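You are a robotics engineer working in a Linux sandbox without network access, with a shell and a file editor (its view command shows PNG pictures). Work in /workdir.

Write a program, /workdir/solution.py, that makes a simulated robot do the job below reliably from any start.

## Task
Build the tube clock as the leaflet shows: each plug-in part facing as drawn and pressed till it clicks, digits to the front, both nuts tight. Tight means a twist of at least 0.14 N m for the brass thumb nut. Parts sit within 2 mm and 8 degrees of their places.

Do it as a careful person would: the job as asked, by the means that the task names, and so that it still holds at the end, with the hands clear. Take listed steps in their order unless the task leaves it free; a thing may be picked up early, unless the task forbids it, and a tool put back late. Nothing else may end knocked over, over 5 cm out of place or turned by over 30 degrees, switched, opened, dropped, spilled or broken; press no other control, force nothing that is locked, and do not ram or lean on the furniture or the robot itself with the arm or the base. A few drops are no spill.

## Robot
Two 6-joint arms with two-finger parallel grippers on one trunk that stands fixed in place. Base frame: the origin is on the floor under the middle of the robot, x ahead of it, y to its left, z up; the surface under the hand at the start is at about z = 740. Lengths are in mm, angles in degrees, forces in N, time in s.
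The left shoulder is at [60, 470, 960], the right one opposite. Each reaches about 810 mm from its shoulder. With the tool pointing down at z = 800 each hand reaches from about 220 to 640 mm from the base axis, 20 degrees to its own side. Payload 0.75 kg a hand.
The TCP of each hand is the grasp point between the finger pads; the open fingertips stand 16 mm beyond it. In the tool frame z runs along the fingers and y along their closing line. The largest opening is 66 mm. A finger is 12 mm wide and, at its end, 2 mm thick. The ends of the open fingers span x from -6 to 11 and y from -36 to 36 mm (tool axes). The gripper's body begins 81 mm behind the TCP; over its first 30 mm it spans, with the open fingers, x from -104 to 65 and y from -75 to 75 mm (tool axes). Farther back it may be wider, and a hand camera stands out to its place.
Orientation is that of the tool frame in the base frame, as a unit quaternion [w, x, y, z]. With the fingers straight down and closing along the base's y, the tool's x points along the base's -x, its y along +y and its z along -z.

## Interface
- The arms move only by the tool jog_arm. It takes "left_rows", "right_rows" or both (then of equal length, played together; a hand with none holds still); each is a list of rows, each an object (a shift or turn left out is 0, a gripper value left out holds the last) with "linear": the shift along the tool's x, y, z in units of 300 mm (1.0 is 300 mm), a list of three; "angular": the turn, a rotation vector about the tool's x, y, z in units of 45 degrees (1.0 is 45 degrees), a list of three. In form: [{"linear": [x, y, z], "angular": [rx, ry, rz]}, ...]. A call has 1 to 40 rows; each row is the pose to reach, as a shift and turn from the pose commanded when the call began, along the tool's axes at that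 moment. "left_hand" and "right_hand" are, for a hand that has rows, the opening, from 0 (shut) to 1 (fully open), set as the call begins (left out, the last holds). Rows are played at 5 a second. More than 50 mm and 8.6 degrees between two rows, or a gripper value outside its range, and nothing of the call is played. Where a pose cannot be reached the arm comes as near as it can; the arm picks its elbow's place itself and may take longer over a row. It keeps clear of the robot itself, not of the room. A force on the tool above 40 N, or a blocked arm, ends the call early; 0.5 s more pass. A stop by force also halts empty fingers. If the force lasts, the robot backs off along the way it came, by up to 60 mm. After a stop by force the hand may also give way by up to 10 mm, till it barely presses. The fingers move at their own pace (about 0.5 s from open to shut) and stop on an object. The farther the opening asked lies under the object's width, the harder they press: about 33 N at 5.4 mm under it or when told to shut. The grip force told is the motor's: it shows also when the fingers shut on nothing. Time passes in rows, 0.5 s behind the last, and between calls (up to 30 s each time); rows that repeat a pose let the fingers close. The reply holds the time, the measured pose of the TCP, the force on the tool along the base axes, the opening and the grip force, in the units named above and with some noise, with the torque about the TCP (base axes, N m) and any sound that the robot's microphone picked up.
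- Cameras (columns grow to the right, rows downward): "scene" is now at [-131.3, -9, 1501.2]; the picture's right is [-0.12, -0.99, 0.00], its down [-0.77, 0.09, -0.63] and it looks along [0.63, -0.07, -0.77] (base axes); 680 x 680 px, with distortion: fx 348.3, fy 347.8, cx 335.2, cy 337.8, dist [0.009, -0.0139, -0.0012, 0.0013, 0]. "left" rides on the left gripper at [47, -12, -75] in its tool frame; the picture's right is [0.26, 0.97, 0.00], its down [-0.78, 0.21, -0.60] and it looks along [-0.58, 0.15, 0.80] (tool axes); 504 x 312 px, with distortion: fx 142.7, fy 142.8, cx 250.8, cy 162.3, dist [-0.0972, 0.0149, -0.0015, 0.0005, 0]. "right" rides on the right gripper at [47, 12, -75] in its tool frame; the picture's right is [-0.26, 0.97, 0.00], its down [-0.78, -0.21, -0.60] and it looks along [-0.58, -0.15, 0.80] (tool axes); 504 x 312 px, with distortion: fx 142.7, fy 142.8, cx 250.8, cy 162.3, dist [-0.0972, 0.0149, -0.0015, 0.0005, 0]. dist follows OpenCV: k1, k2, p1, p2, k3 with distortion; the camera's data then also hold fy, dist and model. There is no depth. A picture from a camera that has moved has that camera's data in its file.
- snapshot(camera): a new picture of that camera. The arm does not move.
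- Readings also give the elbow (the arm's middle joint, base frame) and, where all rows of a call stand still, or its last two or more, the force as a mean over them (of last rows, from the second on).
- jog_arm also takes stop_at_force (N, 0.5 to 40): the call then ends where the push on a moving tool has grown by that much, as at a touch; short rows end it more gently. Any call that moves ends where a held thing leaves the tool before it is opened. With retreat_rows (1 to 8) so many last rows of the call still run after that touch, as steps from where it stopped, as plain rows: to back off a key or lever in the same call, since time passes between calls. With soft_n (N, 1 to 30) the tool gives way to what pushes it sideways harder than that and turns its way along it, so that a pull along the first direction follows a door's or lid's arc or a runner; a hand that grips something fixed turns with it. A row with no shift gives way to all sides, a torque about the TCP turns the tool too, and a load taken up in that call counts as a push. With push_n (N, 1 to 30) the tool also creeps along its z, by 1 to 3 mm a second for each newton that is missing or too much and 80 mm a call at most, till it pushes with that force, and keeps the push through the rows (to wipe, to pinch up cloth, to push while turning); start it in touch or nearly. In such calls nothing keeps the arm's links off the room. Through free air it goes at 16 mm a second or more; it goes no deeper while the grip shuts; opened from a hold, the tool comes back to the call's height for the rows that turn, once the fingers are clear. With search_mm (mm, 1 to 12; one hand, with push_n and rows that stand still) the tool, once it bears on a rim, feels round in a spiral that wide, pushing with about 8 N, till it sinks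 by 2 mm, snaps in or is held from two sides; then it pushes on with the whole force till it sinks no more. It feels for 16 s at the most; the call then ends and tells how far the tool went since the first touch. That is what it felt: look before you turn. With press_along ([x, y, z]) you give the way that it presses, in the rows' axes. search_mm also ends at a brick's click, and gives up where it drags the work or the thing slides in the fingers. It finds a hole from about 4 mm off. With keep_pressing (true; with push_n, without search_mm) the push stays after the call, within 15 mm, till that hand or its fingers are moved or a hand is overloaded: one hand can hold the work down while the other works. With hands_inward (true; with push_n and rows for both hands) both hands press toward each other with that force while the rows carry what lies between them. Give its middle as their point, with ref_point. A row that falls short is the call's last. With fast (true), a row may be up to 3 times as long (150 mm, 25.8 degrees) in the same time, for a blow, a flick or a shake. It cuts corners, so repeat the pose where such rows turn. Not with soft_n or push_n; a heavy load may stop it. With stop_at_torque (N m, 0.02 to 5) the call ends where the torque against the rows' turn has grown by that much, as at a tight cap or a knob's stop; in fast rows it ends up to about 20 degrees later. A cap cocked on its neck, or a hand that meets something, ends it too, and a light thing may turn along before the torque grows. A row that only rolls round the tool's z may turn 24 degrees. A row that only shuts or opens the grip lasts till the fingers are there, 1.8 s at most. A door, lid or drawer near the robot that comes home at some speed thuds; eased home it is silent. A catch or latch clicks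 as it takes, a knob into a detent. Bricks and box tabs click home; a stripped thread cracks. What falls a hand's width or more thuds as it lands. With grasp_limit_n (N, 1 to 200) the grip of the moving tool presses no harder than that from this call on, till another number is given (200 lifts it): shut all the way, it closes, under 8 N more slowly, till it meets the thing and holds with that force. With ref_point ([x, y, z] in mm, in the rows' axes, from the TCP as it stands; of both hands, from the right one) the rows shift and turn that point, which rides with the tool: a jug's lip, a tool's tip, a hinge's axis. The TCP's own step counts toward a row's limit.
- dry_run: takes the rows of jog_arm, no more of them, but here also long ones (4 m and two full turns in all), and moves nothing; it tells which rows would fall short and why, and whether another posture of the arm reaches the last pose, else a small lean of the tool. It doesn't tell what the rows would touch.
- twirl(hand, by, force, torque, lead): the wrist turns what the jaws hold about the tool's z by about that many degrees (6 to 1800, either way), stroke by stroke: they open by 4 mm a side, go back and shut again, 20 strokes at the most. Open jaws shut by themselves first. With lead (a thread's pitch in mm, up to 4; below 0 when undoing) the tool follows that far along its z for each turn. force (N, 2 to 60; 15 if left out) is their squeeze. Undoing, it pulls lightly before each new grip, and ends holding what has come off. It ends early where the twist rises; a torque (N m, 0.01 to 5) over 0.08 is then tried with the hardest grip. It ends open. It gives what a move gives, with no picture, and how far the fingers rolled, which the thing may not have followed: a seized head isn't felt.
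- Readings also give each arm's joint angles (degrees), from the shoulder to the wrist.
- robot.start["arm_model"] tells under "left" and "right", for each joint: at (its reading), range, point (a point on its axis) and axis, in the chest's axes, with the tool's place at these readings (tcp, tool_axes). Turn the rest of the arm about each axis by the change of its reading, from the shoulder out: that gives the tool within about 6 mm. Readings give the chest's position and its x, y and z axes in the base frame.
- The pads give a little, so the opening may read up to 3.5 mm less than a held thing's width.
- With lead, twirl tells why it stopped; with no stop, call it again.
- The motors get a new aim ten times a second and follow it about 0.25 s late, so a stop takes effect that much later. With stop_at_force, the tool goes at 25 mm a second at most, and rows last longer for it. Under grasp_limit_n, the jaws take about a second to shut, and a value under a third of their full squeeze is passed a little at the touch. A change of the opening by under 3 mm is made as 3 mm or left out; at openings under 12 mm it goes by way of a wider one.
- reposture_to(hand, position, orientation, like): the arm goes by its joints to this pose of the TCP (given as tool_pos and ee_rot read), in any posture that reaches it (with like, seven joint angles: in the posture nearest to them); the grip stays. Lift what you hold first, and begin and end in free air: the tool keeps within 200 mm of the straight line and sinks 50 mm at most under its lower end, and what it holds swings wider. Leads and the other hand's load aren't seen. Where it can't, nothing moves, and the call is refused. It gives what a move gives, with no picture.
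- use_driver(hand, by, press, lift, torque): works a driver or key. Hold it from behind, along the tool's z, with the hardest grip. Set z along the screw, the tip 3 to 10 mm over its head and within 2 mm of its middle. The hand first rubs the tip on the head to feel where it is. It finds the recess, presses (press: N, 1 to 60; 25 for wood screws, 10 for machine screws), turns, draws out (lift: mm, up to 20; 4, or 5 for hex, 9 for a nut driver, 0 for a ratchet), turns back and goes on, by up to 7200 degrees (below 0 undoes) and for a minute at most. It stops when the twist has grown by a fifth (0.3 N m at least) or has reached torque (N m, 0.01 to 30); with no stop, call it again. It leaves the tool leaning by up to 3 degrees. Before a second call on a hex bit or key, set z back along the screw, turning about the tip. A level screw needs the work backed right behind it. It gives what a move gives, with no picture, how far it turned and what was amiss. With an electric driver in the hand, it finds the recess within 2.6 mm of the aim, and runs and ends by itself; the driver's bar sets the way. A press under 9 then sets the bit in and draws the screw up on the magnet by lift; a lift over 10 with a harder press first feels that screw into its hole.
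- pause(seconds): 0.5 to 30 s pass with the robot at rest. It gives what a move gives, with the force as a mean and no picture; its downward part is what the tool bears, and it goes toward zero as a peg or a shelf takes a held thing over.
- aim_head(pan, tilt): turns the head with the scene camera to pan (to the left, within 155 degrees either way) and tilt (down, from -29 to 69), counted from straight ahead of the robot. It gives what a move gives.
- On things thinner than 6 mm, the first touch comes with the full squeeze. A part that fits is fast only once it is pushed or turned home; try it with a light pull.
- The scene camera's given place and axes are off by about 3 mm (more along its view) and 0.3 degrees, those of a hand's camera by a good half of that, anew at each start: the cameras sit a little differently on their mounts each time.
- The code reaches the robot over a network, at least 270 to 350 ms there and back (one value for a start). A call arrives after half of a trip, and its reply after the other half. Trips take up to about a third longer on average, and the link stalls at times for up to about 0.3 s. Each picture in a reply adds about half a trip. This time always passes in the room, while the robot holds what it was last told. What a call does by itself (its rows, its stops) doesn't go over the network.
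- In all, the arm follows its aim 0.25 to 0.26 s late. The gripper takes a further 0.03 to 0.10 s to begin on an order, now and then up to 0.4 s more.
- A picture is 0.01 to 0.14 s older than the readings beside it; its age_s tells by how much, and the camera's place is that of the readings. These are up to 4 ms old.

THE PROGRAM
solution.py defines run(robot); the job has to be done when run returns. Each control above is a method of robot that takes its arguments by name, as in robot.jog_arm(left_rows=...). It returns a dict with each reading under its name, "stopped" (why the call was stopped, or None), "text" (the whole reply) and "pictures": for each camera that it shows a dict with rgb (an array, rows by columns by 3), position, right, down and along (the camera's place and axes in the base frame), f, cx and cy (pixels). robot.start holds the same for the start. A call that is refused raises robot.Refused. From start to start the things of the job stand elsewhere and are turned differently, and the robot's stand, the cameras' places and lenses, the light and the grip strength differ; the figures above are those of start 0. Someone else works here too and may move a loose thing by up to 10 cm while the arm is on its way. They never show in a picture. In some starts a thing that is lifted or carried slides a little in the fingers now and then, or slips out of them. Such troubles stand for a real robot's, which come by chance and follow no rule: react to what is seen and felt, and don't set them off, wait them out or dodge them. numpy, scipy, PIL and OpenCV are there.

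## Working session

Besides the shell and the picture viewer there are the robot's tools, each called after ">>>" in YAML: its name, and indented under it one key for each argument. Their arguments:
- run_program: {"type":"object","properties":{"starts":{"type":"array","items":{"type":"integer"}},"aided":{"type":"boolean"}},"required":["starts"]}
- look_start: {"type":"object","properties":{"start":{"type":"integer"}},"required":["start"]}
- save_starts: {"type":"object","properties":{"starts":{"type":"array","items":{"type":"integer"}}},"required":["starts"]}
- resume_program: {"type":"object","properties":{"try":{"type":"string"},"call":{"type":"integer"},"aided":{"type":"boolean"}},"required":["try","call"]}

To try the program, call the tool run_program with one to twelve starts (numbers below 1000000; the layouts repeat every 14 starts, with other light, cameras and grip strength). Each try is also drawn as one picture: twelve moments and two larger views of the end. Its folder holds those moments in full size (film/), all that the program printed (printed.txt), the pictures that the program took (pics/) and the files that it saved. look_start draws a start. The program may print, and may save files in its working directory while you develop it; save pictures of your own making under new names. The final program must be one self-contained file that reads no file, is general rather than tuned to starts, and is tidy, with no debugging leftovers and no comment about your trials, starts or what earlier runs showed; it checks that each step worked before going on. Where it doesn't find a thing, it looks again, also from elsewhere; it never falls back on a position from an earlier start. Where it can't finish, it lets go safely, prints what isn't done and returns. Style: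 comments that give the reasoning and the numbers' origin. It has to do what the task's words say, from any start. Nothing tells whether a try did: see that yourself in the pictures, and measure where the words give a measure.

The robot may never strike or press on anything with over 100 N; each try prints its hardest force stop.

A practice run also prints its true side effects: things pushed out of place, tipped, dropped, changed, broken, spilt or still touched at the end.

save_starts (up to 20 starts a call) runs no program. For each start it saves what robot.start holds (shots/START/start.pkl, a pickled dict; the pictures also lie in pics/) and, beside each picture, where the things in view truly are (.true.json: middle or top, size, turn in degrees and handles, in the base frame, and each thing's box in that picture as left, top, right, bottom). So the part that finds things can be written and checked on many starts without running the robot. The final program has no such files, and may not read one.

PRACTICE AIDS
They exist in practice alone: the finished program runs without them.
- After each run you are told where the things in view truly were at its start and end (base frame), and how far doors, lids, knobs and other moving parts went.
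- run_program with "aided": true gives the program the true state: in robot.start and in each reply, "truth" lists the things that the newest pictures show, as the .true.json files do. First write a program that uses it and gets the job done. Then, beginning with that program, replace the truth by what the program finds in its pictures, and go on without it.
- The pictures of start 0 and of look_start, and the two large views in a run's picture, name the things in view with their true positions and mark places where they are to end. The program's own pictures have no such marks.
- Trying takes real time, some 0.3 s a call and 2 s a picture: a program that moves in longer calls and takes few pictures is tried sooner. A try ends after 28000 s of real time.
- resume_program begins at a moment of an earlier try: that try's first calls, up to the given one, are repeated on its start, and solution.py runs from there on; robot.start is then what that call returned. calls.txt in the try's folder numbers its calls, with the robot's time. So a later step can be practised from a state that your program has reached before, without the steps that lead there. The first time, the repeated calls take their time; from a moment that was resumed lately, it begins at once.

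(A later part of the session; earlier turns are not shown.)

View /workdir/v/a.png

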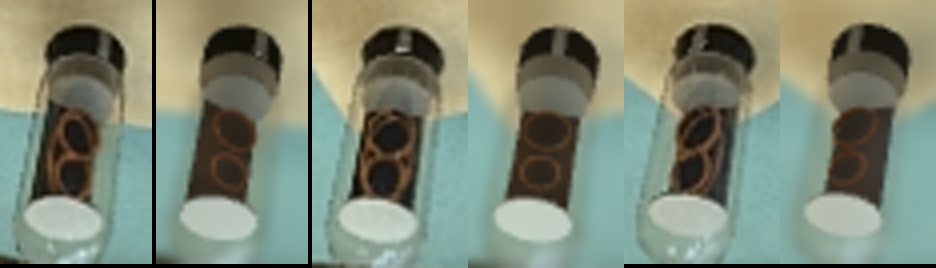

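```bash
cd /workdir && wc -l src/*.py dev/*.py && cat src/10_geom.py src/20_vision.py
```

```text
    76 src/10_geom.py
   373 src/20_vision.py
   106 src/30_things.py
   156 src/40_look.py
   260 src/50_arm.py
    75 src/55_room.py
    52 src/60_calib.py
   144 src/70_bench.py
    99 src/75_plan.py
   262 src/80_job.py
   349 src/85_steps.py
    30 src/90_run.py
     8 dev/b1.py
    18 dev/b2.py
    14 dev/b3.py
    34 dev/b4.py
    12 dev/ba1.py
    37 dev/ba2.py
    24 dev/ba3.py
    35 dev/ba4.py
    37 dev/basefit.py
    26 dev/basefit2.py
    12 dev/basefit3.py
    32 dev/basefit4.py
    47 dev/common.py
    19 dev/det.py
    17 dev/e1.py
    23 dev/e10.py
    19 dev/e11.py
    22 dev/e12.py
    16 dev/e13.py
    14 dev/e14.py
    23 dev/e15.py
    34 dev/e16.py
    19 dev/e17.py
    17 dev/e2.py
    13 dev/e3.py
    24 dev/e4.py
    35 dev/e5.py
    18 dev/e6.py
    39 dev/e7.py
    21 dev/e8.py
    16 dev/e9.py
    35 dev/fingers.py
    72 dev/fingers2.py
    50 dev/fingers3.py
   121 dev/g.py
    25 dev/gam.py
    18 dev/gam2.py
     9 dev/gr.py
    10 dev/gr2.py
   119 dev/h.py
    17 dev/j1.py
    14 dev/j2.py
    14 dev/j3.py
    18 dev/j4.py
    22 dev/k1.py
    10 dev/kin1.py
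    44 dev/kin2.py
    17 dev/kin3.py
    20 dev/l1.py
    14 dev/l2.py
    22 dev/lay.py
    59 dev/lib0.py
    25 dev/mv.py
    23 dev/mv2.py
    19 dev/mv3.py
    17 dev/mv4.py
    11 dev/ov.py
     7 dev/p1.py
    31 dev/parts.py
    13 dev/pl.py
    19 dev/pl2.py
    29 dev/pln.py
     8 dev/prof.py
    13 dev/q1.py
    23 dev/q2.py
     7 dev/q3.py
    10 dev/q4.py
     7 dev/q5.py
    14 dev/r1.py
    11 dev/r2.py
     7 dev/r3.py
     4 dev/r4.py
     5 dev/r5.py
    25 dev/shape.py
    11 dev/show.py
    14 dev/sv.py
    20 dev/t1.py
    18 dev/t2.py
    26 dev/tube.py
    29 dev/tube2.py
    30 dev/tube3.py
    27 dev/view.py
    20 dev/x.py
  3960 total
import time

import cv2
import numpy as np
from scipy.ndimage import map_coordinates
from scipy.optimize import least_squares
from scipy.spatial.transform import Rotation

# ----------------------------------------------------------------------------
# Poses.  A pose is a 4 x 4 matrix; lengths are in mm, angles in degrees.
# ----------------------------------------------------------------------------

X, Y, Z = np.eye(3)


def turn(vector):
    """The 3 x 3 matrix of a rotation vector."""
    return cv2.Rodrigues(np.radians(np.asarray(vector, float)))[0]


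def turn_of(matrix):
    """The rotation vector of a rotation matrix or a pose."""
    return Rotation.from_matrix(matrix[:3, :3]).as_rotvec(degrees=True)


def pose(place=(0, 0, 0), axes=None):
    out = np.eye(4)
    out[:3, 3] = place
    if axes is not None:
        out[:3, :3] = axes[:3, :3]
    return out


def level(x, y, z, yaw=0.0):
    """The pose of a thing that stands upright."""
    return pose((x, y, z), turn(Z * yaw))


def inv(frame):
    return pose(-frame[:3, :3].T @ frame[:3, 3], frame[:3, :3].T)


def carry(frame, points):
    """Points given in a frame, as seen from outside of it."""
    return np.asarray(points, float) @ frame[:3, :3].T + frame[:3, 3]


def shifted(frame, by):
    return pose(frame[:3, 3] + by, frame)


def nudged(frame, step):
    """A frame shifted by step[:3] and turned about its origin by step[3:]."""
    return pose(frame[:3, 3] + step[:3], turn(step[3:]) @ frame[:3, :3])


def gap(frame, other):
    """The step that takes other to frame."""
    return np.r_[frame[:3, 3] - other[:3, 3], turn_of(frame[:3, :3] @ other[:3, :3].T)]


def yaw_of(frame):
    return np.degrees(np.arctan2(frame[1, 0] - frame[0, 1], frame[0, 0] + frame[1, 1]))


def tilt_of(frame):
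    return np.degrees(np.arccos(np.clip(frame[2, 2], -1, 1)))


def wrap(angle, period=360.0):
    return (angle + period / 2) % period - period / 2


def norm(vector):
    return float(np.linalg.norm(vector))


# ----------------------------------------------------------------------------
# Seeing.  A thing is measured by drawing its model as the camera would see it
# and moving the model until drawing and picture agree.
# ----------------------------------------------------------------------------

# Four rays a pixel, on a turned grid so that edges fall in quarter-pixel steps.
SUB_PIXELS = np.array([(-1, -3), (3, -1), (1, 3), (-3, 1)]) / 8.0
FAR = np.float32(1e6)
SHEEN = 6


def blur(image, sigma):
    if sigma <= 0:
        return image
    return cv2.GaussianBlur(image, (0, 0), sigma, borderType=cv2.BORDER_REPLICATE).reshape(image.shape)


def grow(mask, pixels):
    disc = cv2.getStructuringElement(cv2.MORPH_ELLIPSE, (2 * pixels + 1, 2 * pixels + 1))
    return cv2.dilate(mask.astype(np.uint8), disc) > 0


class Lens:
    """A camera's pixels and their rays, with OpenCV's distortion model."""

    def __init__(self, picture):
        self.height, self.width = picture["rgb"].shape[:2]
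        self.focus = np.array([picture["f"], picture.get("fy", picture["f"])])
        self.middle = np.array([picture["cx"], picture["cy"]])
        self.dist = np.array(picture.get("dist", np.zeros(5)), float)
        grid = np.stack(np.meshgrid(np.arange(self.width), np.arange(self.height)), -1)
        rays = self.rays(grid)[..., :2]
        by_row, by_column = np.gradient(rays, axis=(0, 1))
        slope = np.stack([by_column, by_row], -1)
        self.flat = rays.astype(np.float32)
        self.sub = np.stack([rays + slope @ offset for offset in SUB_PIXELS]).astype(np.float32)
        self.stretch = np.linalg.inv(slope).astype(np.float32)
        self.blur = 0.8
        self.widest = 1.3 * np.linalg.norm(rays, axis=-1).max()

    def bend(self, flat):
        k1, k2, p1, p2, k3 = self.dist
        x, y = flat[..., 0], flat[..., 1]
        r2 = x * x + y * y
        scale = 1 + r2 * (k1 + r2 * (k2 + r2 * k3))
        return np.stack([x * scale + 2 * p1 * x * y + p2 * (r2 + 2 * x * x),
                         y * scale + 2 * p2 * x * y + p1 * (r2 + 2 * y * y)], -1)

    def rays(self, pixels):
        wanted = (np.asarray(pixels, float) - self.middle) / self.focus
        flat = wanted.copy()
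        for _ in range(25):
            flat -= 0.8 * (self.bend(flat) - wanted)
        return np.concatenate([flat, np.ones_like(flat[..., :1])], -1)

    def pixels(self, points):
        """Where points in the camera's frame fall; those behind it land outside the picture."""
        flat = points[..., :2] / np.maximum(points[..., 2:], 1e-3)
        flat = flat / np.maximum(np.linalg.norm(flat, axis=-1, keepdims=True) / self.widest, 1)
        return self.bend(flat) * self.focus + self.middle

    def window(self, points, margin):
        """The part of the picture that holds these points, as left, top, right, bottom."""
        at = self.pixels(points)
        size = (self.width, self.height)
        return (*np.clip(np.floor(at.min(0) - margin), 0, size).astype(int),
                *np.clip(np.ceil(at.max(0) + margin + 1), 0, size).astype(int))


class Solid:
    """An upright prism.  Its outline and its holes are (x, y, radius) or (x, y, half length, half width).

    top, side and inner name its paints; faces with the same name share one colour.
    A lying one has y and z swapped.
    """

    def __init__(self, outline, low, high, top, side=None, holes=(), inner=None, lying=False):
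        self.outline, self.low, self.high, self.holes = outline, low, high, holes
        self.order = [0, 2, 1] if lying else [0, 1, 2]
        self.top, self.side = top, side or top
        self.inner = inner or self.side
        x, y, a, b = *outline[:3], outline[-1]
        if len(outline) == 3:
            rim = [(1.083 * np.cos(t), 1.083 * np.sin(t)) for t in np.arange(8) * np.pi / 4]
        else:
            rim = [(i, j) for i in (-1, -0.5, 0, 0.5, 1) for j in (-1, 1)]
        self.corners = np.array([(x + a * i, y + b * j, z) for i, j in rim for z in (low, high)])[:, self.order]

    def moved(self, *by):
        x, y, z = np.take(by, self.order)

        def shift(shape):
            return (shape[0] + x, shape[1] + y) + tuple(shape[2:])
        return Solid(shift(self.outline), self.low + z, self.high + z, self.top, self.side,
                     [shift(hole) for hole in self.holes], self.inner, self.order[1] == 2)


def crossing(shape, eye, dx, dy):
    """Where rays enter and leave an upright outline, and whether they do so through its ends."""
    ex, ey = np.float32(eye[0] - shape[0]), np.float32(eye[1] - shape[1])
    if len(shape) == 3:
        square = dx * dx + dy * dy
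        middle = -(ex * dx + ey * dy) / square
        rest = np.float32(shape[2] ** 2) * square - (ex * dy - ey * dx) ** 2
        half = np.sqrt(np.maximum(rest, 0)) / square
        return np.where(rest > 0, middle - half, FAR), middle + half, False, False
    mid_x, mid_y = -ex / dx, -ey / dy
    half_x, half_y = np.float32(shape[2]) / np.abs(dx), np.float32(shape[3]) / np.abs(dy)
    in_x, in_y, out_x, out_y = mid_x - half_x, mid_y - half_y, mid_x + half_x, mid_y + half_y
    return np.maximum(in_x, in_y), np.minimum(out_x, out_y), in_x > in_y, out_x < out_y


def draw(solids, seen, lens, window):
    """Casts rays at solids whose pose in the camera's frame is seen.

    Gives each ray's face number (0: none) and depth, and the faces as (paint, kind).
    """
    left, top, right, bottom = window
    flat = lens.sub[:, top:bottom, left:right]
    axes = seen[:3, :3].astype(np.float32)
    rays = [flat[..., 0] * axes[0, k] + flat[..., 1] * axes[1, k] + axes[2, k] for k in range(3)]
    for ray in rays:
        ray[np.abs(ray) < 1e-6] = 1e-6
    depth = np.full(flat.shape[:3], FAR, np.float32)
    label = np.zeros(flat.shape[:3], np.int32)
    faces = {None: 0}

    def face(paint, kind):
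        return faces.setdefault((paint, kind), len(faces))

    def wall(paint, kind, ends):
        if ends is False:
            return face(paint, kind)
        return np.where(ends, face(paint, kind + " end"), face(paint, kind))

    for solid in solids:
        a, b, c, d = lens.window(carry(seen, solid.corners), 2)
        part = np.s_[:, max(b - top, 0):max(d - top, 0), max(a - left, 0):max(c - left, 0)]
        dx, dy, dz = (rays[k][part] for k in solid.order)
        eye = inv(seen)[solid.order, 3]
        if not dx.size:
            continue
        upper, lower = np.float32(solid.high - eye[2]) / dz, np.float32(solid.low - eye[2]) / dz
        lid, floor = np.minimum(upper, lower), np.maximum(upper, lower)
        enter, leave, ends, _ = crossing(solid.outline, eye, dx, dy)
        hit = np.maximum(lid, enter)
        what = np.where(lid >= enter, face(solid.top, "top"), wall(solid.side, "side", ends))
        for hole in solid.holes:
            enter, beyond, _, ends = crossing(hole, eye, dx, dy)
            inside = (enter < hit) & (hit < beyond)
            hit = np.where(inside, beyond, hit)
            what = np.where(inside, wall(solid.inner, "inner", ends), what)
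        nearer = (hit > 0) & (hit <= np.minimum(floor, leave)) & (hit < depth[part])
        np.copyto(depth[part], hit, where=nearer)
        np.copyto(label[part], what, where=nearer)
    return label, depth, list(faces)[1:]


def corners_of(solids):
    return np.concatenate([solid.corners for solid in solids])


def nominal(faces):
    """The faces' colours under even light; walls get a good half of what tops get."""
    return np.array([np.multiply(PAINTS[paint], 1.0 if kind == "top" else 0.55) for paint, kind in faces],
                    np.float32).reshape(-1, 3)


class Shot:
    """A picture, the pose of its camera and the pixels that show something else than the work."""

    def __init__(self, rgb, lens, camera, hidden=None):
        self.image = np.asarray(rgb, np.float32)
        self.lens, self.camera = lens, camera
        self.hidden = np.zeros(self.image.shape[:2], bool) if hidden is None else hidden
        self.kept = {}

    def pixels(self, points):
        return self.lens.pixels(carry(inv(self.camera), points))

    def on_level(self, pixels, height):
        """The points at that height that show in these pixels."""
        rays = self.lens.rays(pixels) @ self.camera[:3, :3].T
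        return self.camera[:3, 3] + rays * (height - self.camera[2, 3]) / rays[..., 2:]

    def cover(self, solids, frame, margin=2):
        """The pixels that solids at this pose would fill."""
        seen = inv(self.camera) @ frame
        left, top, right, bottom = window = self.lens.window(carry(seen, corners_of(solids)), 2)
        mask = np.zeros_like(self.hidden)
        mask[top:bottom, left:right] = draw(solids, seen, self.lens, window)[0].any(0)
        return grow(mask, margin)

    def without(self, mask):
        return Shot(self.image, self.lens, self.camera, self.hidden | mask)

    def usual_colour(self, window):
        left, top, right, bottom = window
        return np.median(self.image[top:bottom:2, left:right:2].reshape(-1, 3), 0)

    def detail(self, soft):
        """The picture without its slow changes, and the square of that."""
        if soft not in self.kept:
            free = (~self.hidden).astype(np.float32)
            image = Match.spread(self.image, free, soft + 0.1)
            image = (image - Match.spread(image, free, 4 + soft)) * free[..., None]
            self.kept[soft] = image, (image ** 2).sum(-1)
        return self.kept[soft]

    def contrast(self, size, soft):
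        """The free pixels, the table with things of that size wiped off it, what was wiped off, and their products."""
        width = 2 * int(1.6 * 2 ** np.ceil(np.log2(max(size, 8)))) + 1
        if (width, soft) not in self.kept:
            free = (~self.hidden).astype(np.float32)
            filled = np.where(self.hidden[..., None], Match.spread(self.image, free, width / 6, True), self.image)
            ground = cv2.medianBlur(np.clip(filled, 0, 255).astype(np.uint8), width) * free[..., None]
            rest = Match.spread(self.image, free, soft) * free[..., None] - ground
            self.kept[width, soft] = free, ground, rest, [(a * b).sum(-1) for a, b in (
                (rest, rest), (rest, ground), (ground, ground))]
        return self.kept[width, soft]


class Match:
    """A model at one pose, laid over a picture that is softened by soft pixels."""

    def __init__(self, shot, solids, frame, soft=0.0, window=None, stiff=3.0):
        self.frame, self.shot = frame, shot
        self.seen = inv(shot.camera) @ frame
        self.window = window or shot.lens.window(carry(self.seen, corners_of(solids)), 5 + 2.5 * soft)
        left, top, right, bottom = self.window
        self.part = np.s_[top:bottom, left:right]
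        self.score = self.shown = self.area = 0.0
        if min(right - left, bottom - top) < 6:
            return
        label, self.depth, self.faces = draw(solids, self.seen, shot.lens, self.window)
        size, count = label.shape[1:], len(self.faces) + 1
        slots = np.arange(size[0] * size[1]).reshape(size) * count
        shares = np.bincount((slots + label).ravel(), minlength=slots.size * count).astype(np.float32)
        self.sigma = float(np.hypot(shot.lens.blur, soft))
        self.shares = shares = blur(shares.reshape(*size, count) / len(SUB_PIXELS), self.sigma)
        free = (~shot.hidden[self.part]).astype(np.float32)
        self.body = 1 - shares[..., 0]
        self.area = float((self.body * free).sum())
        if self.area < 8:
            return
        self.shown = self.area / float(self.body.sum())
        self.image = self.spread(shot.image[self.part], free, soft)
        # What lies behind the thing is taken to go on from around it.
        around = free * (self.body < 0.04)
        self.ground = self.spread(self.image, around, 1.5 + soft, always=True)
        self.weight = free * (blur(self.body, 1.0 + 0.5 * soft) > 0.02)
        self.paint(stiff)

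    @staticmethod
    def spread(image, known, sigma, always=False):
        """A blur that draws on the known pixels alone; with always it fills the whole window."""
        if sigma <= 0:
            return image
        stack = np.dstack([image * known[..., None], known])
        sums = blur(stack, sigma)
        if always:
            sums += 0.01 * blur(stack, 2.5 * sigma) + 1e-4 * stack.mean((0, 1))
        return sums[..., :3] / np.maximum(sums[..., 3:], 1e-9)

    def paint(self, stiff):
        """Light differs from face to face, so each gets the colour that fits best; stiff pixels' worth
        of its nominal colour keeps the small ones sensible."""
        used = self.weight > 0
        shares = self.shares[used][:, 1:]
        rest = (self.image - self.shares[..., :1] * self.ground)[used]
        expected = nominal(self.faces)
        plain = shares @ expected
        self.gain = (plain * rest).sum() / max((plain * plain).sum(), 1e-6)
        self.colours = np.linalg.solve(shares.T @ shares + stiff * np.eye(len(expected)),
                                       shares.T @ rest + stiff * self.gain * expected).astype(np.float32)
        self.own = self.shares[..., 1:] @ self.colours
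        # Sheen and shadow change the colours slowly across a face.
        lit = (self.image - self.shares[..., :1] * self.ground) * self.own * self.weight[..., None]
        sums = blur(np.dstack([lit, self.own ** 2 * self.weight[..., None]]), SHEEN * self.sigma)
        self.own *= (sums[..., :3] + 20) / (sums[..., 3:] + 20)
        self.drawn = self.own + self.shares[..., :1] * self.ground
        self.error = self.edges(self.image - self.drawn)
        # The score is the share of the picture's edges that the drawing explains.
        left_over = (self.error ** 2).sum(-1)[used].sum()
        self.score = 1 - float(left_over / max((self.edges(self.image) ** 2).sum(-1)[used].sum(), 1e-6))

    def edges(self, image):
        """Takes out slow changes, such as shadows and sheen."""
        known = self.weight[..., None]
        sigma = 2.5 * self.sigma
        return (image - blur(image * known, sigma) / np.maximum(blur(known, sigma), 1e-4)) * known

    def equations(self):
        """The normal equations for a step of the pose (mm and degrees, in the camera's outer frame)."""
        lens, camera = self.shot.lens, self.shot.camera
        reach = int(2 * self.sigma + 1.5)
        depth = self.depth.min(0)
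        nearby = cv2.erode(depth, np.ones((2 * reach + 1, 2 * reach + 1), np.uint8))
        depth = np.where(depth < FAR, cv2.erode(depth, np.ones((3, 3), np.uint8)), nearby)
        used = (self.weight > 0) & (depth < FAR)
        slopes = []
        for axis in (1, 0):
            slope = np.gradient(self.own, axis=axis) - self.ground * np.gradient(self.body, axis=axis)[..., None]
            slopes.append(self.edges(slope)[used])
        flat, depth = lens.flat[self.part][used], depth[used]
        across = np.zeros((len(flat), 2, 3), np.float32)
        across[:, 0, 0] = across[:, 1, 1] = 1
        across[:, :, 2] = -flat
        per_mm = (lens.stretch[self.part][used] @ across / depth[:, None, None]) @ camera[:3, :3].T
        arms = carry(camera, np.c_[flat, np.ones(len(flat))] * depth[:, None]) - self.frame[:3, 3]
        flow = np.concatenate([per_mm, np.radians(np.cross(arms[:, None], per_mm))], -1)
        rows = -np.stack(slopes, -1) @ flow
        error = self.error[used]
        # Errors well above the usual ones come from things that the model lacks, and count less.
        size = blur((self.error ** 2).sum(-1), 1.0)[used] / 3
        usual = max(float(np.median(size)), 2.0)
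        weight = 1 / (usual + 0.25 * size) / (4 * np.pi * self.sigma ** 2)
        weighted = (rows * weight[:, None, None]).reshape(-1, 6)
        return weighted.T @ rows.reshape(-1, 6), weighted.T @ error.ravel()


def score_of(match):
    return match.score


def first_of(entry):
    return entry[0]


def model_error(solids, frame, camera):
    """The covariance that a pose has at the least, as a model's edges are only right to some 0.3 mm.

    That much of its size goes into its distance and its turn in the picture, and more into its slant.
    """
    corners = carry(frame, corners_of(solids))
    middle = (corners.min(0) + corners.max(0)) / 2
    share = 0.3 / np.sqrt(((corners - middle) ** 2).sum(1).mean())
    sight = middle - camera[:3, 3]
    along = sight / norm(sight)
    across = np.linalg.svd(along[None])[2][1:]
    modes = [np.r_[sight, 0, 0, 0]] + [np.r_[np.cross(axis, frame[:3, 3] - middle), np.degrees(axis)]
                                       for axis in (along, *2 * across)]
    return share ** 2 * np.transpose(modes) @ np.array(modes)


def fit(shot, solids, frame, doubt, softs=(2.0, 0.7, 0.0), prior=None, rounds=4, judged=1.2):
    """Moves solids from frame to where the picture shows them.

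    doubt tells by how many mm and degrees the prior pose may be off.  The answer is a Match with the
    pose's information matrix as sure.  It is scored in a picture so soft that lettering does not count.
    """
    prior = frame if prior is None else prior
    pull = np.diag(1 / np.square(np.asarray(doubt, float)))
    sure, floor = pull, model_error(solids, frame, shot.camera)
    for soft in softs:
        for _ in range(rounds):
            # Far from the answer, free colours would soak up the misfit that has to move the model.
            match = Match(shot, solids, frame, soft, stiff=3 + 100 * soft ** 2)
            if not match.shown:
                break
            information, urge = match.equations()
            trust = np.linalg.inv(np.eye(6) + information @ floor)
            sure = pull + trust @ information
            step = np.linalg.solve(sure, trust @ urge - pull @ gap(frame, prior))
            before = shot.pixels(carry(frame, solids[0].corners))
            moved = np.median(np.linalg.norm(shot.pixels(carry(nudged(frame, step), solids[0].corners)) - before, axis=-1))
            frame = nudged(frame, step * min(1, (1.5 + 1.5 * soft) / max(moved, 1e-6)))
            if moved < 0.06 + 0.1 * soft:
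                break
    match = Match(shot, solids, frame, judged)
    match.sure = sure
    return match
```

```bash
cd /workdir && cat src/30_things.py src/40_look.py
```

```text
PAINTS = {
    "walnut": (105, 72, 55), "board": (58, 82, 62), "ring": (235, 230, 220), "ring wall": (150, 160, 150),
    "black": (38, 38, 40), "red": (165, 55, 45), "blue": (50, 80, 165), "yellow": (235, 200, 50),
    "silver": (205, 205, 205), "brass": (185, 145, 50), "gold": (205, 165, 70), "pads": (85, 100, 62),
    "hole": (15, 15, 15), "beech": (215, 180, 130), "navy": (30, 35, 80), "white": (235, 235, 235),
    "lead": (220, 215, 205), "legs": (110, 110, 110), "print": (90, 90, 90), "grey": (60, 60, 62),
    "walnut rim": (105, 72, 55), "orange": (190, 105, 50), "mica": (200, 190, 175),
    "stripe": (230, 220, 200), "screen": (50, 48, 52), "disc": (130, 125, 115), "copper": (190, 105, 55),
    "glass": (150, 125, 95), "shade": (45, 38, 28), "bore": (120, 90, 55),
}

FINGER = [np.array(points, float) for points in (
    [(0, 0, 17), (9, 0.4, 18), (9.1, 2.5, 16), (16.4, 18, -20), (13, 3, -26), (22, 25, -44),
     (20, 5.5, -69), (-25, 35, -55), (-28, 8.5, -71)],
    [(20, 11.5, -33), (24, 8, -42), (22, 9, -56), (14, 33, -33), (26, 33, -44), (22.5, 28, -56),
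     (-20, 10, -60), (-18, 34, -71)],
    [(-2, 30, -52), (17, 29, -52), (14, 12, -85), (14, 34, -87), (-30, 12, -85), (-30, 45, -85),
     (-27, 10, -55)])]
FINGER_EDGES = [(np.array([(-3.2, 0.84, 10), (-14.0, 3.78, -20)]), (-1, 0)),
                (np.array([(9.94, 4.24, 12), (13.97, 12.92, -8)]), (0, -1))]


TABLE = 740.0
BOARD, SOCKET_RIM, RING_TOP, STUD_TOP = 16.7, 20.2, 24.0, 52.2
RING_Y, ROW_Y, STUD_X, STUD_Y = -14.0, 17.05, 98.0, 4.0
RINGS = (-74.0, -48.0, -13.0, 13.0, 48.0, 74.0)


def base_model():
    solids = [Solid((0, 0, 109.5, 34.55), 1.9, 13.8, "walnut rim", "walnut"),
              Solid((0, 0, 108.6, 33.65), 13.8, 14.4, "walnut", "walnut rim"), Solid((0, 0, 105, 30.8), 14.4, BOARD, "board")]
    for x in RINGS:
        at = (x, RING_Y)
        solids += [Solid((*at, 11.95), RING_TOP - 0.3, RING_TOP, "ring", holes=[(*at, 10.1)]),
                   Solid((*at, 11.95), BOARD, RING_TOP - 0.3, "ring", "ring wall", [(*at, 10.1)], "ring"),
                   Solid((*at, 10.2), BOARD, 22.5, "lead", "ring wall", [(*at, 8.5)]),
                   Solid((*at, 5.8), BOARD, BOARD + 0.1, "pads", holes=[(*at, 4.2)])]
    for x, inside, paint in ((-55, (18.65, 8.45), "black"), (-2, (15.7, 9.65), "red"),
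                             (40, (10.7, 9.65), "blue"), (70, (6.75,), "black")):
        solids.append(Solid((x, ROW_Y, *np.add(inside, 1.6)), BOARD, SOCKET_RIM, paint, holes=[(x, ROW_Y, *inside)]))
    solids += [Solid(mark, BOARD, BOARD + 0.1, paint) for mark, paint in (
        ((-69, ROW_Y, 2.8), "white"), ((-8.9, ROW_Y, 6.2, 6.2), "yellow"), ((37.6, ROW_Y, 6.2), "silver"))]
    for side in (1, -1):
        stud = (side * STUD_X, STUD_Y, 2.1)
        solids += [Solid(stud, BOARD, 43, "brass"), Solid(stud, 43, STUD_TOP, "gold")]
    return solids


BASE = base_model()
CHIP = [Solid((0, 0, 18, 6.7), 1.7, 7.9, "black"), Solid((0, 0, 18, 7.85), 0.2, 5.2, "legs", holes=[(0, 0, 30, 6.65)]),
        Solid((-14.8, 0, 2.55), 7.9, 8, "white"), Solid((3.15, 0, 11.9, 2.3), 7.9, 8, "print")]
RED = [Solid((0, 0, 15, 9), 0, 5, "black"), Solid((0, 0, 15, 9), 5, 6.9, "red"),
       Solid((-7.25, 0, 6.3, 6.45), 6.9, 14.6, "yellow"), Solid((8.1, 0, 4.4), 6.9, 15.7, "navy"),
       Solid((8.1, 0, 3.85), 15.7, 15.8, "silver")]
BLUE = [Solid((0, 0, 10, 9), 0, 5.2, "black"), Solid((0, 0, 10, 9), 5.2, 7, "blue"),
        Solid((-2.55, 0, 6.3), 7, 10.9, "silver"), Solid((7.4, 0, 1.85, 4.8), 7, 9.3, "grey")]
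BUZZER = [Solid((0, 0, 6), 0, 11.9, "black"), Solid((0, 0, 5.5), 11.9, 12, "white")]
SLEEVE = [Solid((0, 0, 7), 0, 19, "grey", "black", [(0, 0, 3.1)], "hole"), Solid((0, 0, 3.2), 0, 3, "hole")]
NUT = [Solid((0, 0, 10.4), 0.4, 12.3, "brass"), Solid((0, 0, 2.6), 12.3, 12.4, "hole")]
PLATE = [Solid((0, 0, 108, 29), 0, 2.8, "gold", holes=[(x, RING_Y, 10.5) for x in RINGS]
               + [(side * STUD_X, STUD_Y, 2.55) for side in (1, -1)])]
RESTING_PLATE = PLATE + [Solid((0, 0, 104, 26), -1, -0.1, "shade")] + [
    Solid((side * 74, RING_Y, 6, 12), -1, 0, "beech") for side in (1, -1)]

TUBE = [Solid((0, 0, 8.9), 11, 19.1, "glass", "black"), Solid((0, -8.9, 1.35, 0.2), 11, 18.7, "stripe"),
        Solid((0, 0, 7.7), 23.5, 24.1, "disc"), Solid((0, 2.4, 6.35, 0.4), 25.7, 53.4, "screen"),
        Solid((0, 33.8, 5.05), -2.3, -1.5, "copper", holes=[(0, 33.8, 4.55)], lying=True),
        Solid((0, 44.5, 4.0), -2.3, -1.5, "copper", holes=[(0, 44.5, 3.5)], lying=True),
        Solid((0, 0, 7.6), 54.2, 54.8, "mica")]
LOOSE_TUBE = [Solid((0, 0, 8.9), 0, 11, "black")] + TUBE
TABLE_GREY = 145.0
HOLES = [(x, y) for y in (-26, 26) for x in (-46, 0, 46)]
RACK = [Solid((0, 0, 68, 46), 5, 16, "beech", holes=[(x, y, 9.5) for x, y in HOLES], inner="bore"),
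        Solid((0, 0, 68, 46), 0, 5, "bore", "beech")]
TUBE_SKETCH = [TUBE[0], Solid((0, 0, 5), 24, 54, "screen"), TUBE[-1]]
FULL_RACK = RACK + [solid.moved(x, y, 5) for x, y in HOLES for solid in TUBE_SKETCH]


class Kind:
    """A kind of thing.  size is (half length, half width, height) or (radius, height); it is sought at
    turns step apart, looks the same after period, and lies rest above the table."""

    def __init__(self, name, solids, size, step=360, period=360, rest=0.0, sketch=None):
        self.name, self.solids, self.size, self.rest = name, solids, size, rest
        self.turns, self.sketch = np.arange(0, period, step), sketch or solids
        self.large, self.round = size[0] > 30, step == 360


KINDS = {kind.name: kind for kind in (
    Kind("base", BASE, (110, 35, 17), 6, sketch=BASE[:3] + BASE[3:27:4] + BASE[31:34]),
    Kind("rack", FULL_RACK, (68, 46, 17), 10, 180), Kind("plate", PLATE, (108, 29, 3), 6, rest=12.0, sketch=RESTING_PLATE),
    Kind("chip", CHIP, (18, 8, 8), 18), Kind("red module", RED, (15, 9, 16), 20),
    Kind("blue module", BLUE, (10, 9, 11), 30), Kind("buzzer", BUZZER, (6, 12)), Kind("sleeve", SLEEVE, (7, 19)),
    Kind("nut", NUT, (10.5, 13)), Kind("tube", LOOSE_TUBE, (9.5, 67), 15))}

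# Heights above the table of a seated part's foot, of the sockets' rims and of the studs' tops, as felt.
SEATED, RIM, STUD = 18.0, 22.0, 49.0
PLATE_SEAT, NUT_SEAT, NUT_LOOSE = 36.5, 39.6, 44.3
# The leaflet's steps in their order: what goes on, and its places on the base.
STEPS = [("chip", [(-55, ROW_Y, SEATED)]), ("red module", [(-2, ROW_Y, SEATED)]),
         ("blue module", [(40, ROW_Y, SEATED)]), ("buzzer", [(70, ROW_Y, SEATED)]),
         ("sleeve", [(side * STUD_X, STUD_Y, SEATED) for side in (-1, 1)]), ("plate", [(0, -0.4, PLATE_SEAT)]),
         ("nut", [(side * STUD_X, STUD_Y, NUT_SEAT) for side in (-1, 1)]),
         ("tube", [(x, RING_Y, SEATED) for x in RINGS])]
PLUGS = [name for name, _ in STEPS[:4]]

def finger_points(points, opening, sign):
    return (points + (0, opening / 2, 0)) * (1, sign, 1)


def finger_mask(lens, mount, opening):
    """The pixels of a hand's picture that its own fingers and body fill."""
    mask = np.zeros((lens.height, lens.width), np.uint8)
    steps = np.linspace(0, 1, 6, endpoint=False)[:, None]
    for piece in FINGER:
        for sign in (1, -1):
            points = carry(inv(mount), finger_points(piece, opening, sign))
            points[:, 2] = np.maximum(points[:, 2], 2)
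            flat = (points[:, :2] / points[:, 2:]).astype(np.float32)
            hull = points[cv2.convexHull(flat, returnPoints=False)[:, 0]][:, None]
            rim = (hull * (1 - steps) + np.roll(hull, -1, 0) * steps).reshape(-1, 3)
            cv2.fillPoly(mask, [np.round(lens.pixels(rim) * 8).astype(np.int32)], 1, shift=3)
    mask[int(0.86 * lens.height):] = 1
    return grow(mask, 2)


def stencil(shot, solids, frame, soft):
    """The model as this picture would show it under even light: its window, its cover and its colours."""
    seen = inv(shot.camera) @ frame
    left, top, right, bottom = window = shot.lens.window(carry(seen, corners_of(solids)), 5)
    if min(right - left, bottom - top) < 6:
        return window, np.zeros((1, 1), np.float32), None
    label, _, faces = draw(solids, seen, shot.lens, window)
    colours = np.vstack([np.zeros((1, 3), np.float32), nominal(faces)])[label].mean(0)
    return window, (label > 0).mean(0, dtype=np.float32), blur(colours, np.hypot(soft, shot.lens.blur))


def sums(image, window, reach, weights):
    """The sum of the picture times the weights, for each shift of the window by up to reach rows and columns."""
    rows, columns = np.broadcast_to(np.ceil(reach).astype(int), 2)
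    left, top, right, bottom = np.add(window, (-columns, -rows, columns, rows))
    height, width = image.shape[:2]
    part = cv2.copyMakeBorder(image[max(top, 0):bottom, max(left, 0):right], max(-top, 0), max(bottom - height, 0),
                              max(-left, 0), max(right - width, 0), cv2.BORDER_CONSTANT)
    return cv2.matchTemplate(part, weights.astype(np.float32), cv2.TM_CCORR)


def best_shift(shot, frame, window, body, scores):
    """The best score, and the pose moved on its own level to where that was."""
    row, column = np.subtract(np.unravel_index(scores.argmax(), scores.shape), np.floor_divide(scores.shape, 2))
    rows, columns = np.nonzero(body)
    middle = np.array([window[0] + columns.mean(), window[1] + rows.mean()])
    before, after = shot.on_level([middle, middle + (column, row)], frame[2, 3] + 8)
    return float(scores.max()), shifted(frame, after - before)


def slide(shot, solids, frame, reach, soft=1.0):
    """Finds a large thing by the pattern within its outline, up to reach pixels from frame."""
    window, body, colours = stencil(shot, solids, frame, soft)
    if body.sum() < 8:
        return 0.0, frame
    drawn = colours + (1 - blur(body, np.hypot(soft, shot.lens.blur)))[..., None] * shot.usual_colour(window)
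    drawn = (drawn - Match.spread(drawn, body, 4 + soft)) * body[..., None]
    image, energy = shot.detail(soft)
    scale = np.sqrt((sums(energy, window, reach, body) + 20 * body.sum()) * (drawn ** 2).sum() + 1e-6)
    return best_shift(shot, frame, window, body, sums(image, window, reach, drawn) / scale)


def spot(shot, solids, frame, reach, soft=0.6):
    """Finds a small thing by how it stands out from the table, up to reach pixels from frame.

    The score is the share of the contrast there that the model explains in its own colours.
    """
    window, body, colours = stencil(shot, solids, frame, soft)
    if body.sum() < 4:
        return 0.0, frame
    body = blur(body, np.hypot(soft, shot.lens.blur))
    near = np.minimum(8 * blur(body, 2.0), 1)
    free, ground, contrast, products = shot.contrast(np.sqrt(body.sum()), soft)

    def total(image, weights):
        return sums(image, window, reach, weights)

    # With the picture as ground * (1 - body) + gain * colours, all terms of the squared error are sums.
    energy = total(products[0], near)
    bare = energy + 2 * total(products[1], body) + total(products[2], body ** 2)
    overlap = total(contrast, colours) + total(ground, colours * body[..., None])
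    own = total(free, (colours ** 2).sum(-1)) + 1e-3
    light = total(ground, np.dstack([near / 3] * 3)) / (total(free, near) + 1e-3) / TABLE_GREY
    gain = np.clip(overlap / own, 0.7 * light, 1.4 * light)
    error = bare - 2 * gain * overlap + gain ** 2 * own
    return best_shift(shot, frame, window, body > 0.1, (energy - error) / (energy + 40 * near.sum()))


def from_above(shot, middle, span, grain):
    """A part of the table as a camera in the same place would show it looking straight down, grain mm to the pixel."""
    eye, corner = shot.camera[:3, 3], middle[:2] + span
    size = np.ceil(2 * np.asarray(span) / grain).astype(int)
    lens = Lens({"rgb": np.empty(size), "f": (eye[2] - TABLE) / grain,
                 "cx": (corner[1] - eye[1]) / grain, "cy": (corner[0] - eye[0]) / grain})
    camera = pose(eye, np.array([-Y, -X, -Z]).T)
    at = shot.pixels(carry(camera, np.dstack([lens.flat, np.ones(size)]))).astype(np.float32)
    hidden = cv2.remap(shot.hidden.astype(np.uint8), at, None, cv2.INTER_NEAREST, borderValue=1) > 0
    return Shot(cv2.remap(blur(shot.image, 0.7), at, None, cv2.INTER_LINEAR), lens, camera, hidden)


def specks(shot, middle, span, count=45):
    """Places on the table within span of middle where something small stands out, the plainest first."""
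    size = 18 * shot.lens.focus[0] / norm(middle - shot.camera[:3, 3])
    strength = blur(np.linalg.norm(shot.contrast(size, 0.6)[2], axis=-1), size / 4)
    rows, columns = np.nonzero((strength == cv2.dilate(strength, np.ones((5, 5)))) & (strength > 7))
    order = np.argsort(-strength[rows, columns])
    places = shot.on_level(np.c_[columns, rows][order], TABLE + 6) - Z * 6
    ahead = carry(inv(shot.camera), places)[:, 2] > 0
    return places[ahead & (np.abs(places - middle)[:, :2] < span).all(1)][:count]


def search(shot, kind, middle, span, count=4, sketch=None):
    """The likeliest poses of a kind of thing within span (x and y) of middle, at any turn, as (score, pose)."""
    found, sketch = [], sketch or kind.sketch
    if kind.large:
        # Tall things lean away from the camera, so the model is drawn anew for each 320 mm of the table's width.
        above = from_above(shot, middle, np.add(span, 120), 3.5)
        strips = int(span[1] / 160) + 1
        for y in middle[1] + span[1] * ((2 * np.arange(strips) + 1) / strips - 1):
            reach = np.array([span[0], span[1] / strips]) / 3.5
            found += [slide(above, sketch, level(middle[0], y, TABLE + kind.rest, yaw), reach) for yaw in kind.turns]
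    else:
        for place in specks(shot, middle, span):
            reach = 10 * shot.lens.focus[0] / norm(place - shot.camera[:3, 3])
            found += [spot(shot, sketch, level(*place, yaw), reach) for yaw in kind.turns]
    best = []
    for score, frame in sorted(found, key=lambda entry: -entry[0]):
        if len(best) < count and all(norm(frame[:2, 3] - other[:2, 3]) > max(14, kind.size[-2])
                                     or (kind.large and frame[:2, 0] @ other[:2, 0] < 0) for _, other in best):
            best.append((score, frame))
    return best


def find_mount(lens, grey, mount):
    """Shifts a camera's mount until the open fingers' straight edges fall where the picture shows them."""
    grey, given = blur(grey, 0.7), mount
    for reach in (7, 4, 2.5):
        steps, rows, misses = np.arange(-reach, reach, 0.1), [np.eye(3) * 0.2], [0.2 * gap(given, mount)[:3]]
        for (tip, root), outside in FINGER_EDGES:
            for sign in (1, -1):
                points = finger_points(np.linspace(tip, root, 14), WIDEST, sign)
                at, *others = (lens.pixels(carry(inv(shifted(mount, by)), points)) for by in (0 * X, X, Y, Z))
                across = (at[-1] - at[0])[::-1] * (1, -1) / norm(at[-1] - at[0])
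                across *= np.sign(across @ (np.multiply(outside, (sign, 1))))
                spots = at[:, None] + steps[:, None] * across
                beyond, before = (map_coordinates(grey, (spots + k * across).T[::-1]).T for k in (0.7, -0.7))
                rise = beyond - before
                found = (rise.max(1) > 8) & (rise.argmax(1) % (len(steps) - 1) > 0)
                if found.sum() > 5:
                    for half in np.array_split(np.flatnonzero(found), 2):
                        rows.append([[(other - at)[half].mean(0) @ across for other in others]])
                        misses.append([np.median(steps[rise.argmax(1)[half]])])
        mount = shifted(mount, np.linalg.lstsq(np.vstack(rows), np.concatenate(misses), rcond=None)[0])
    return mount
```

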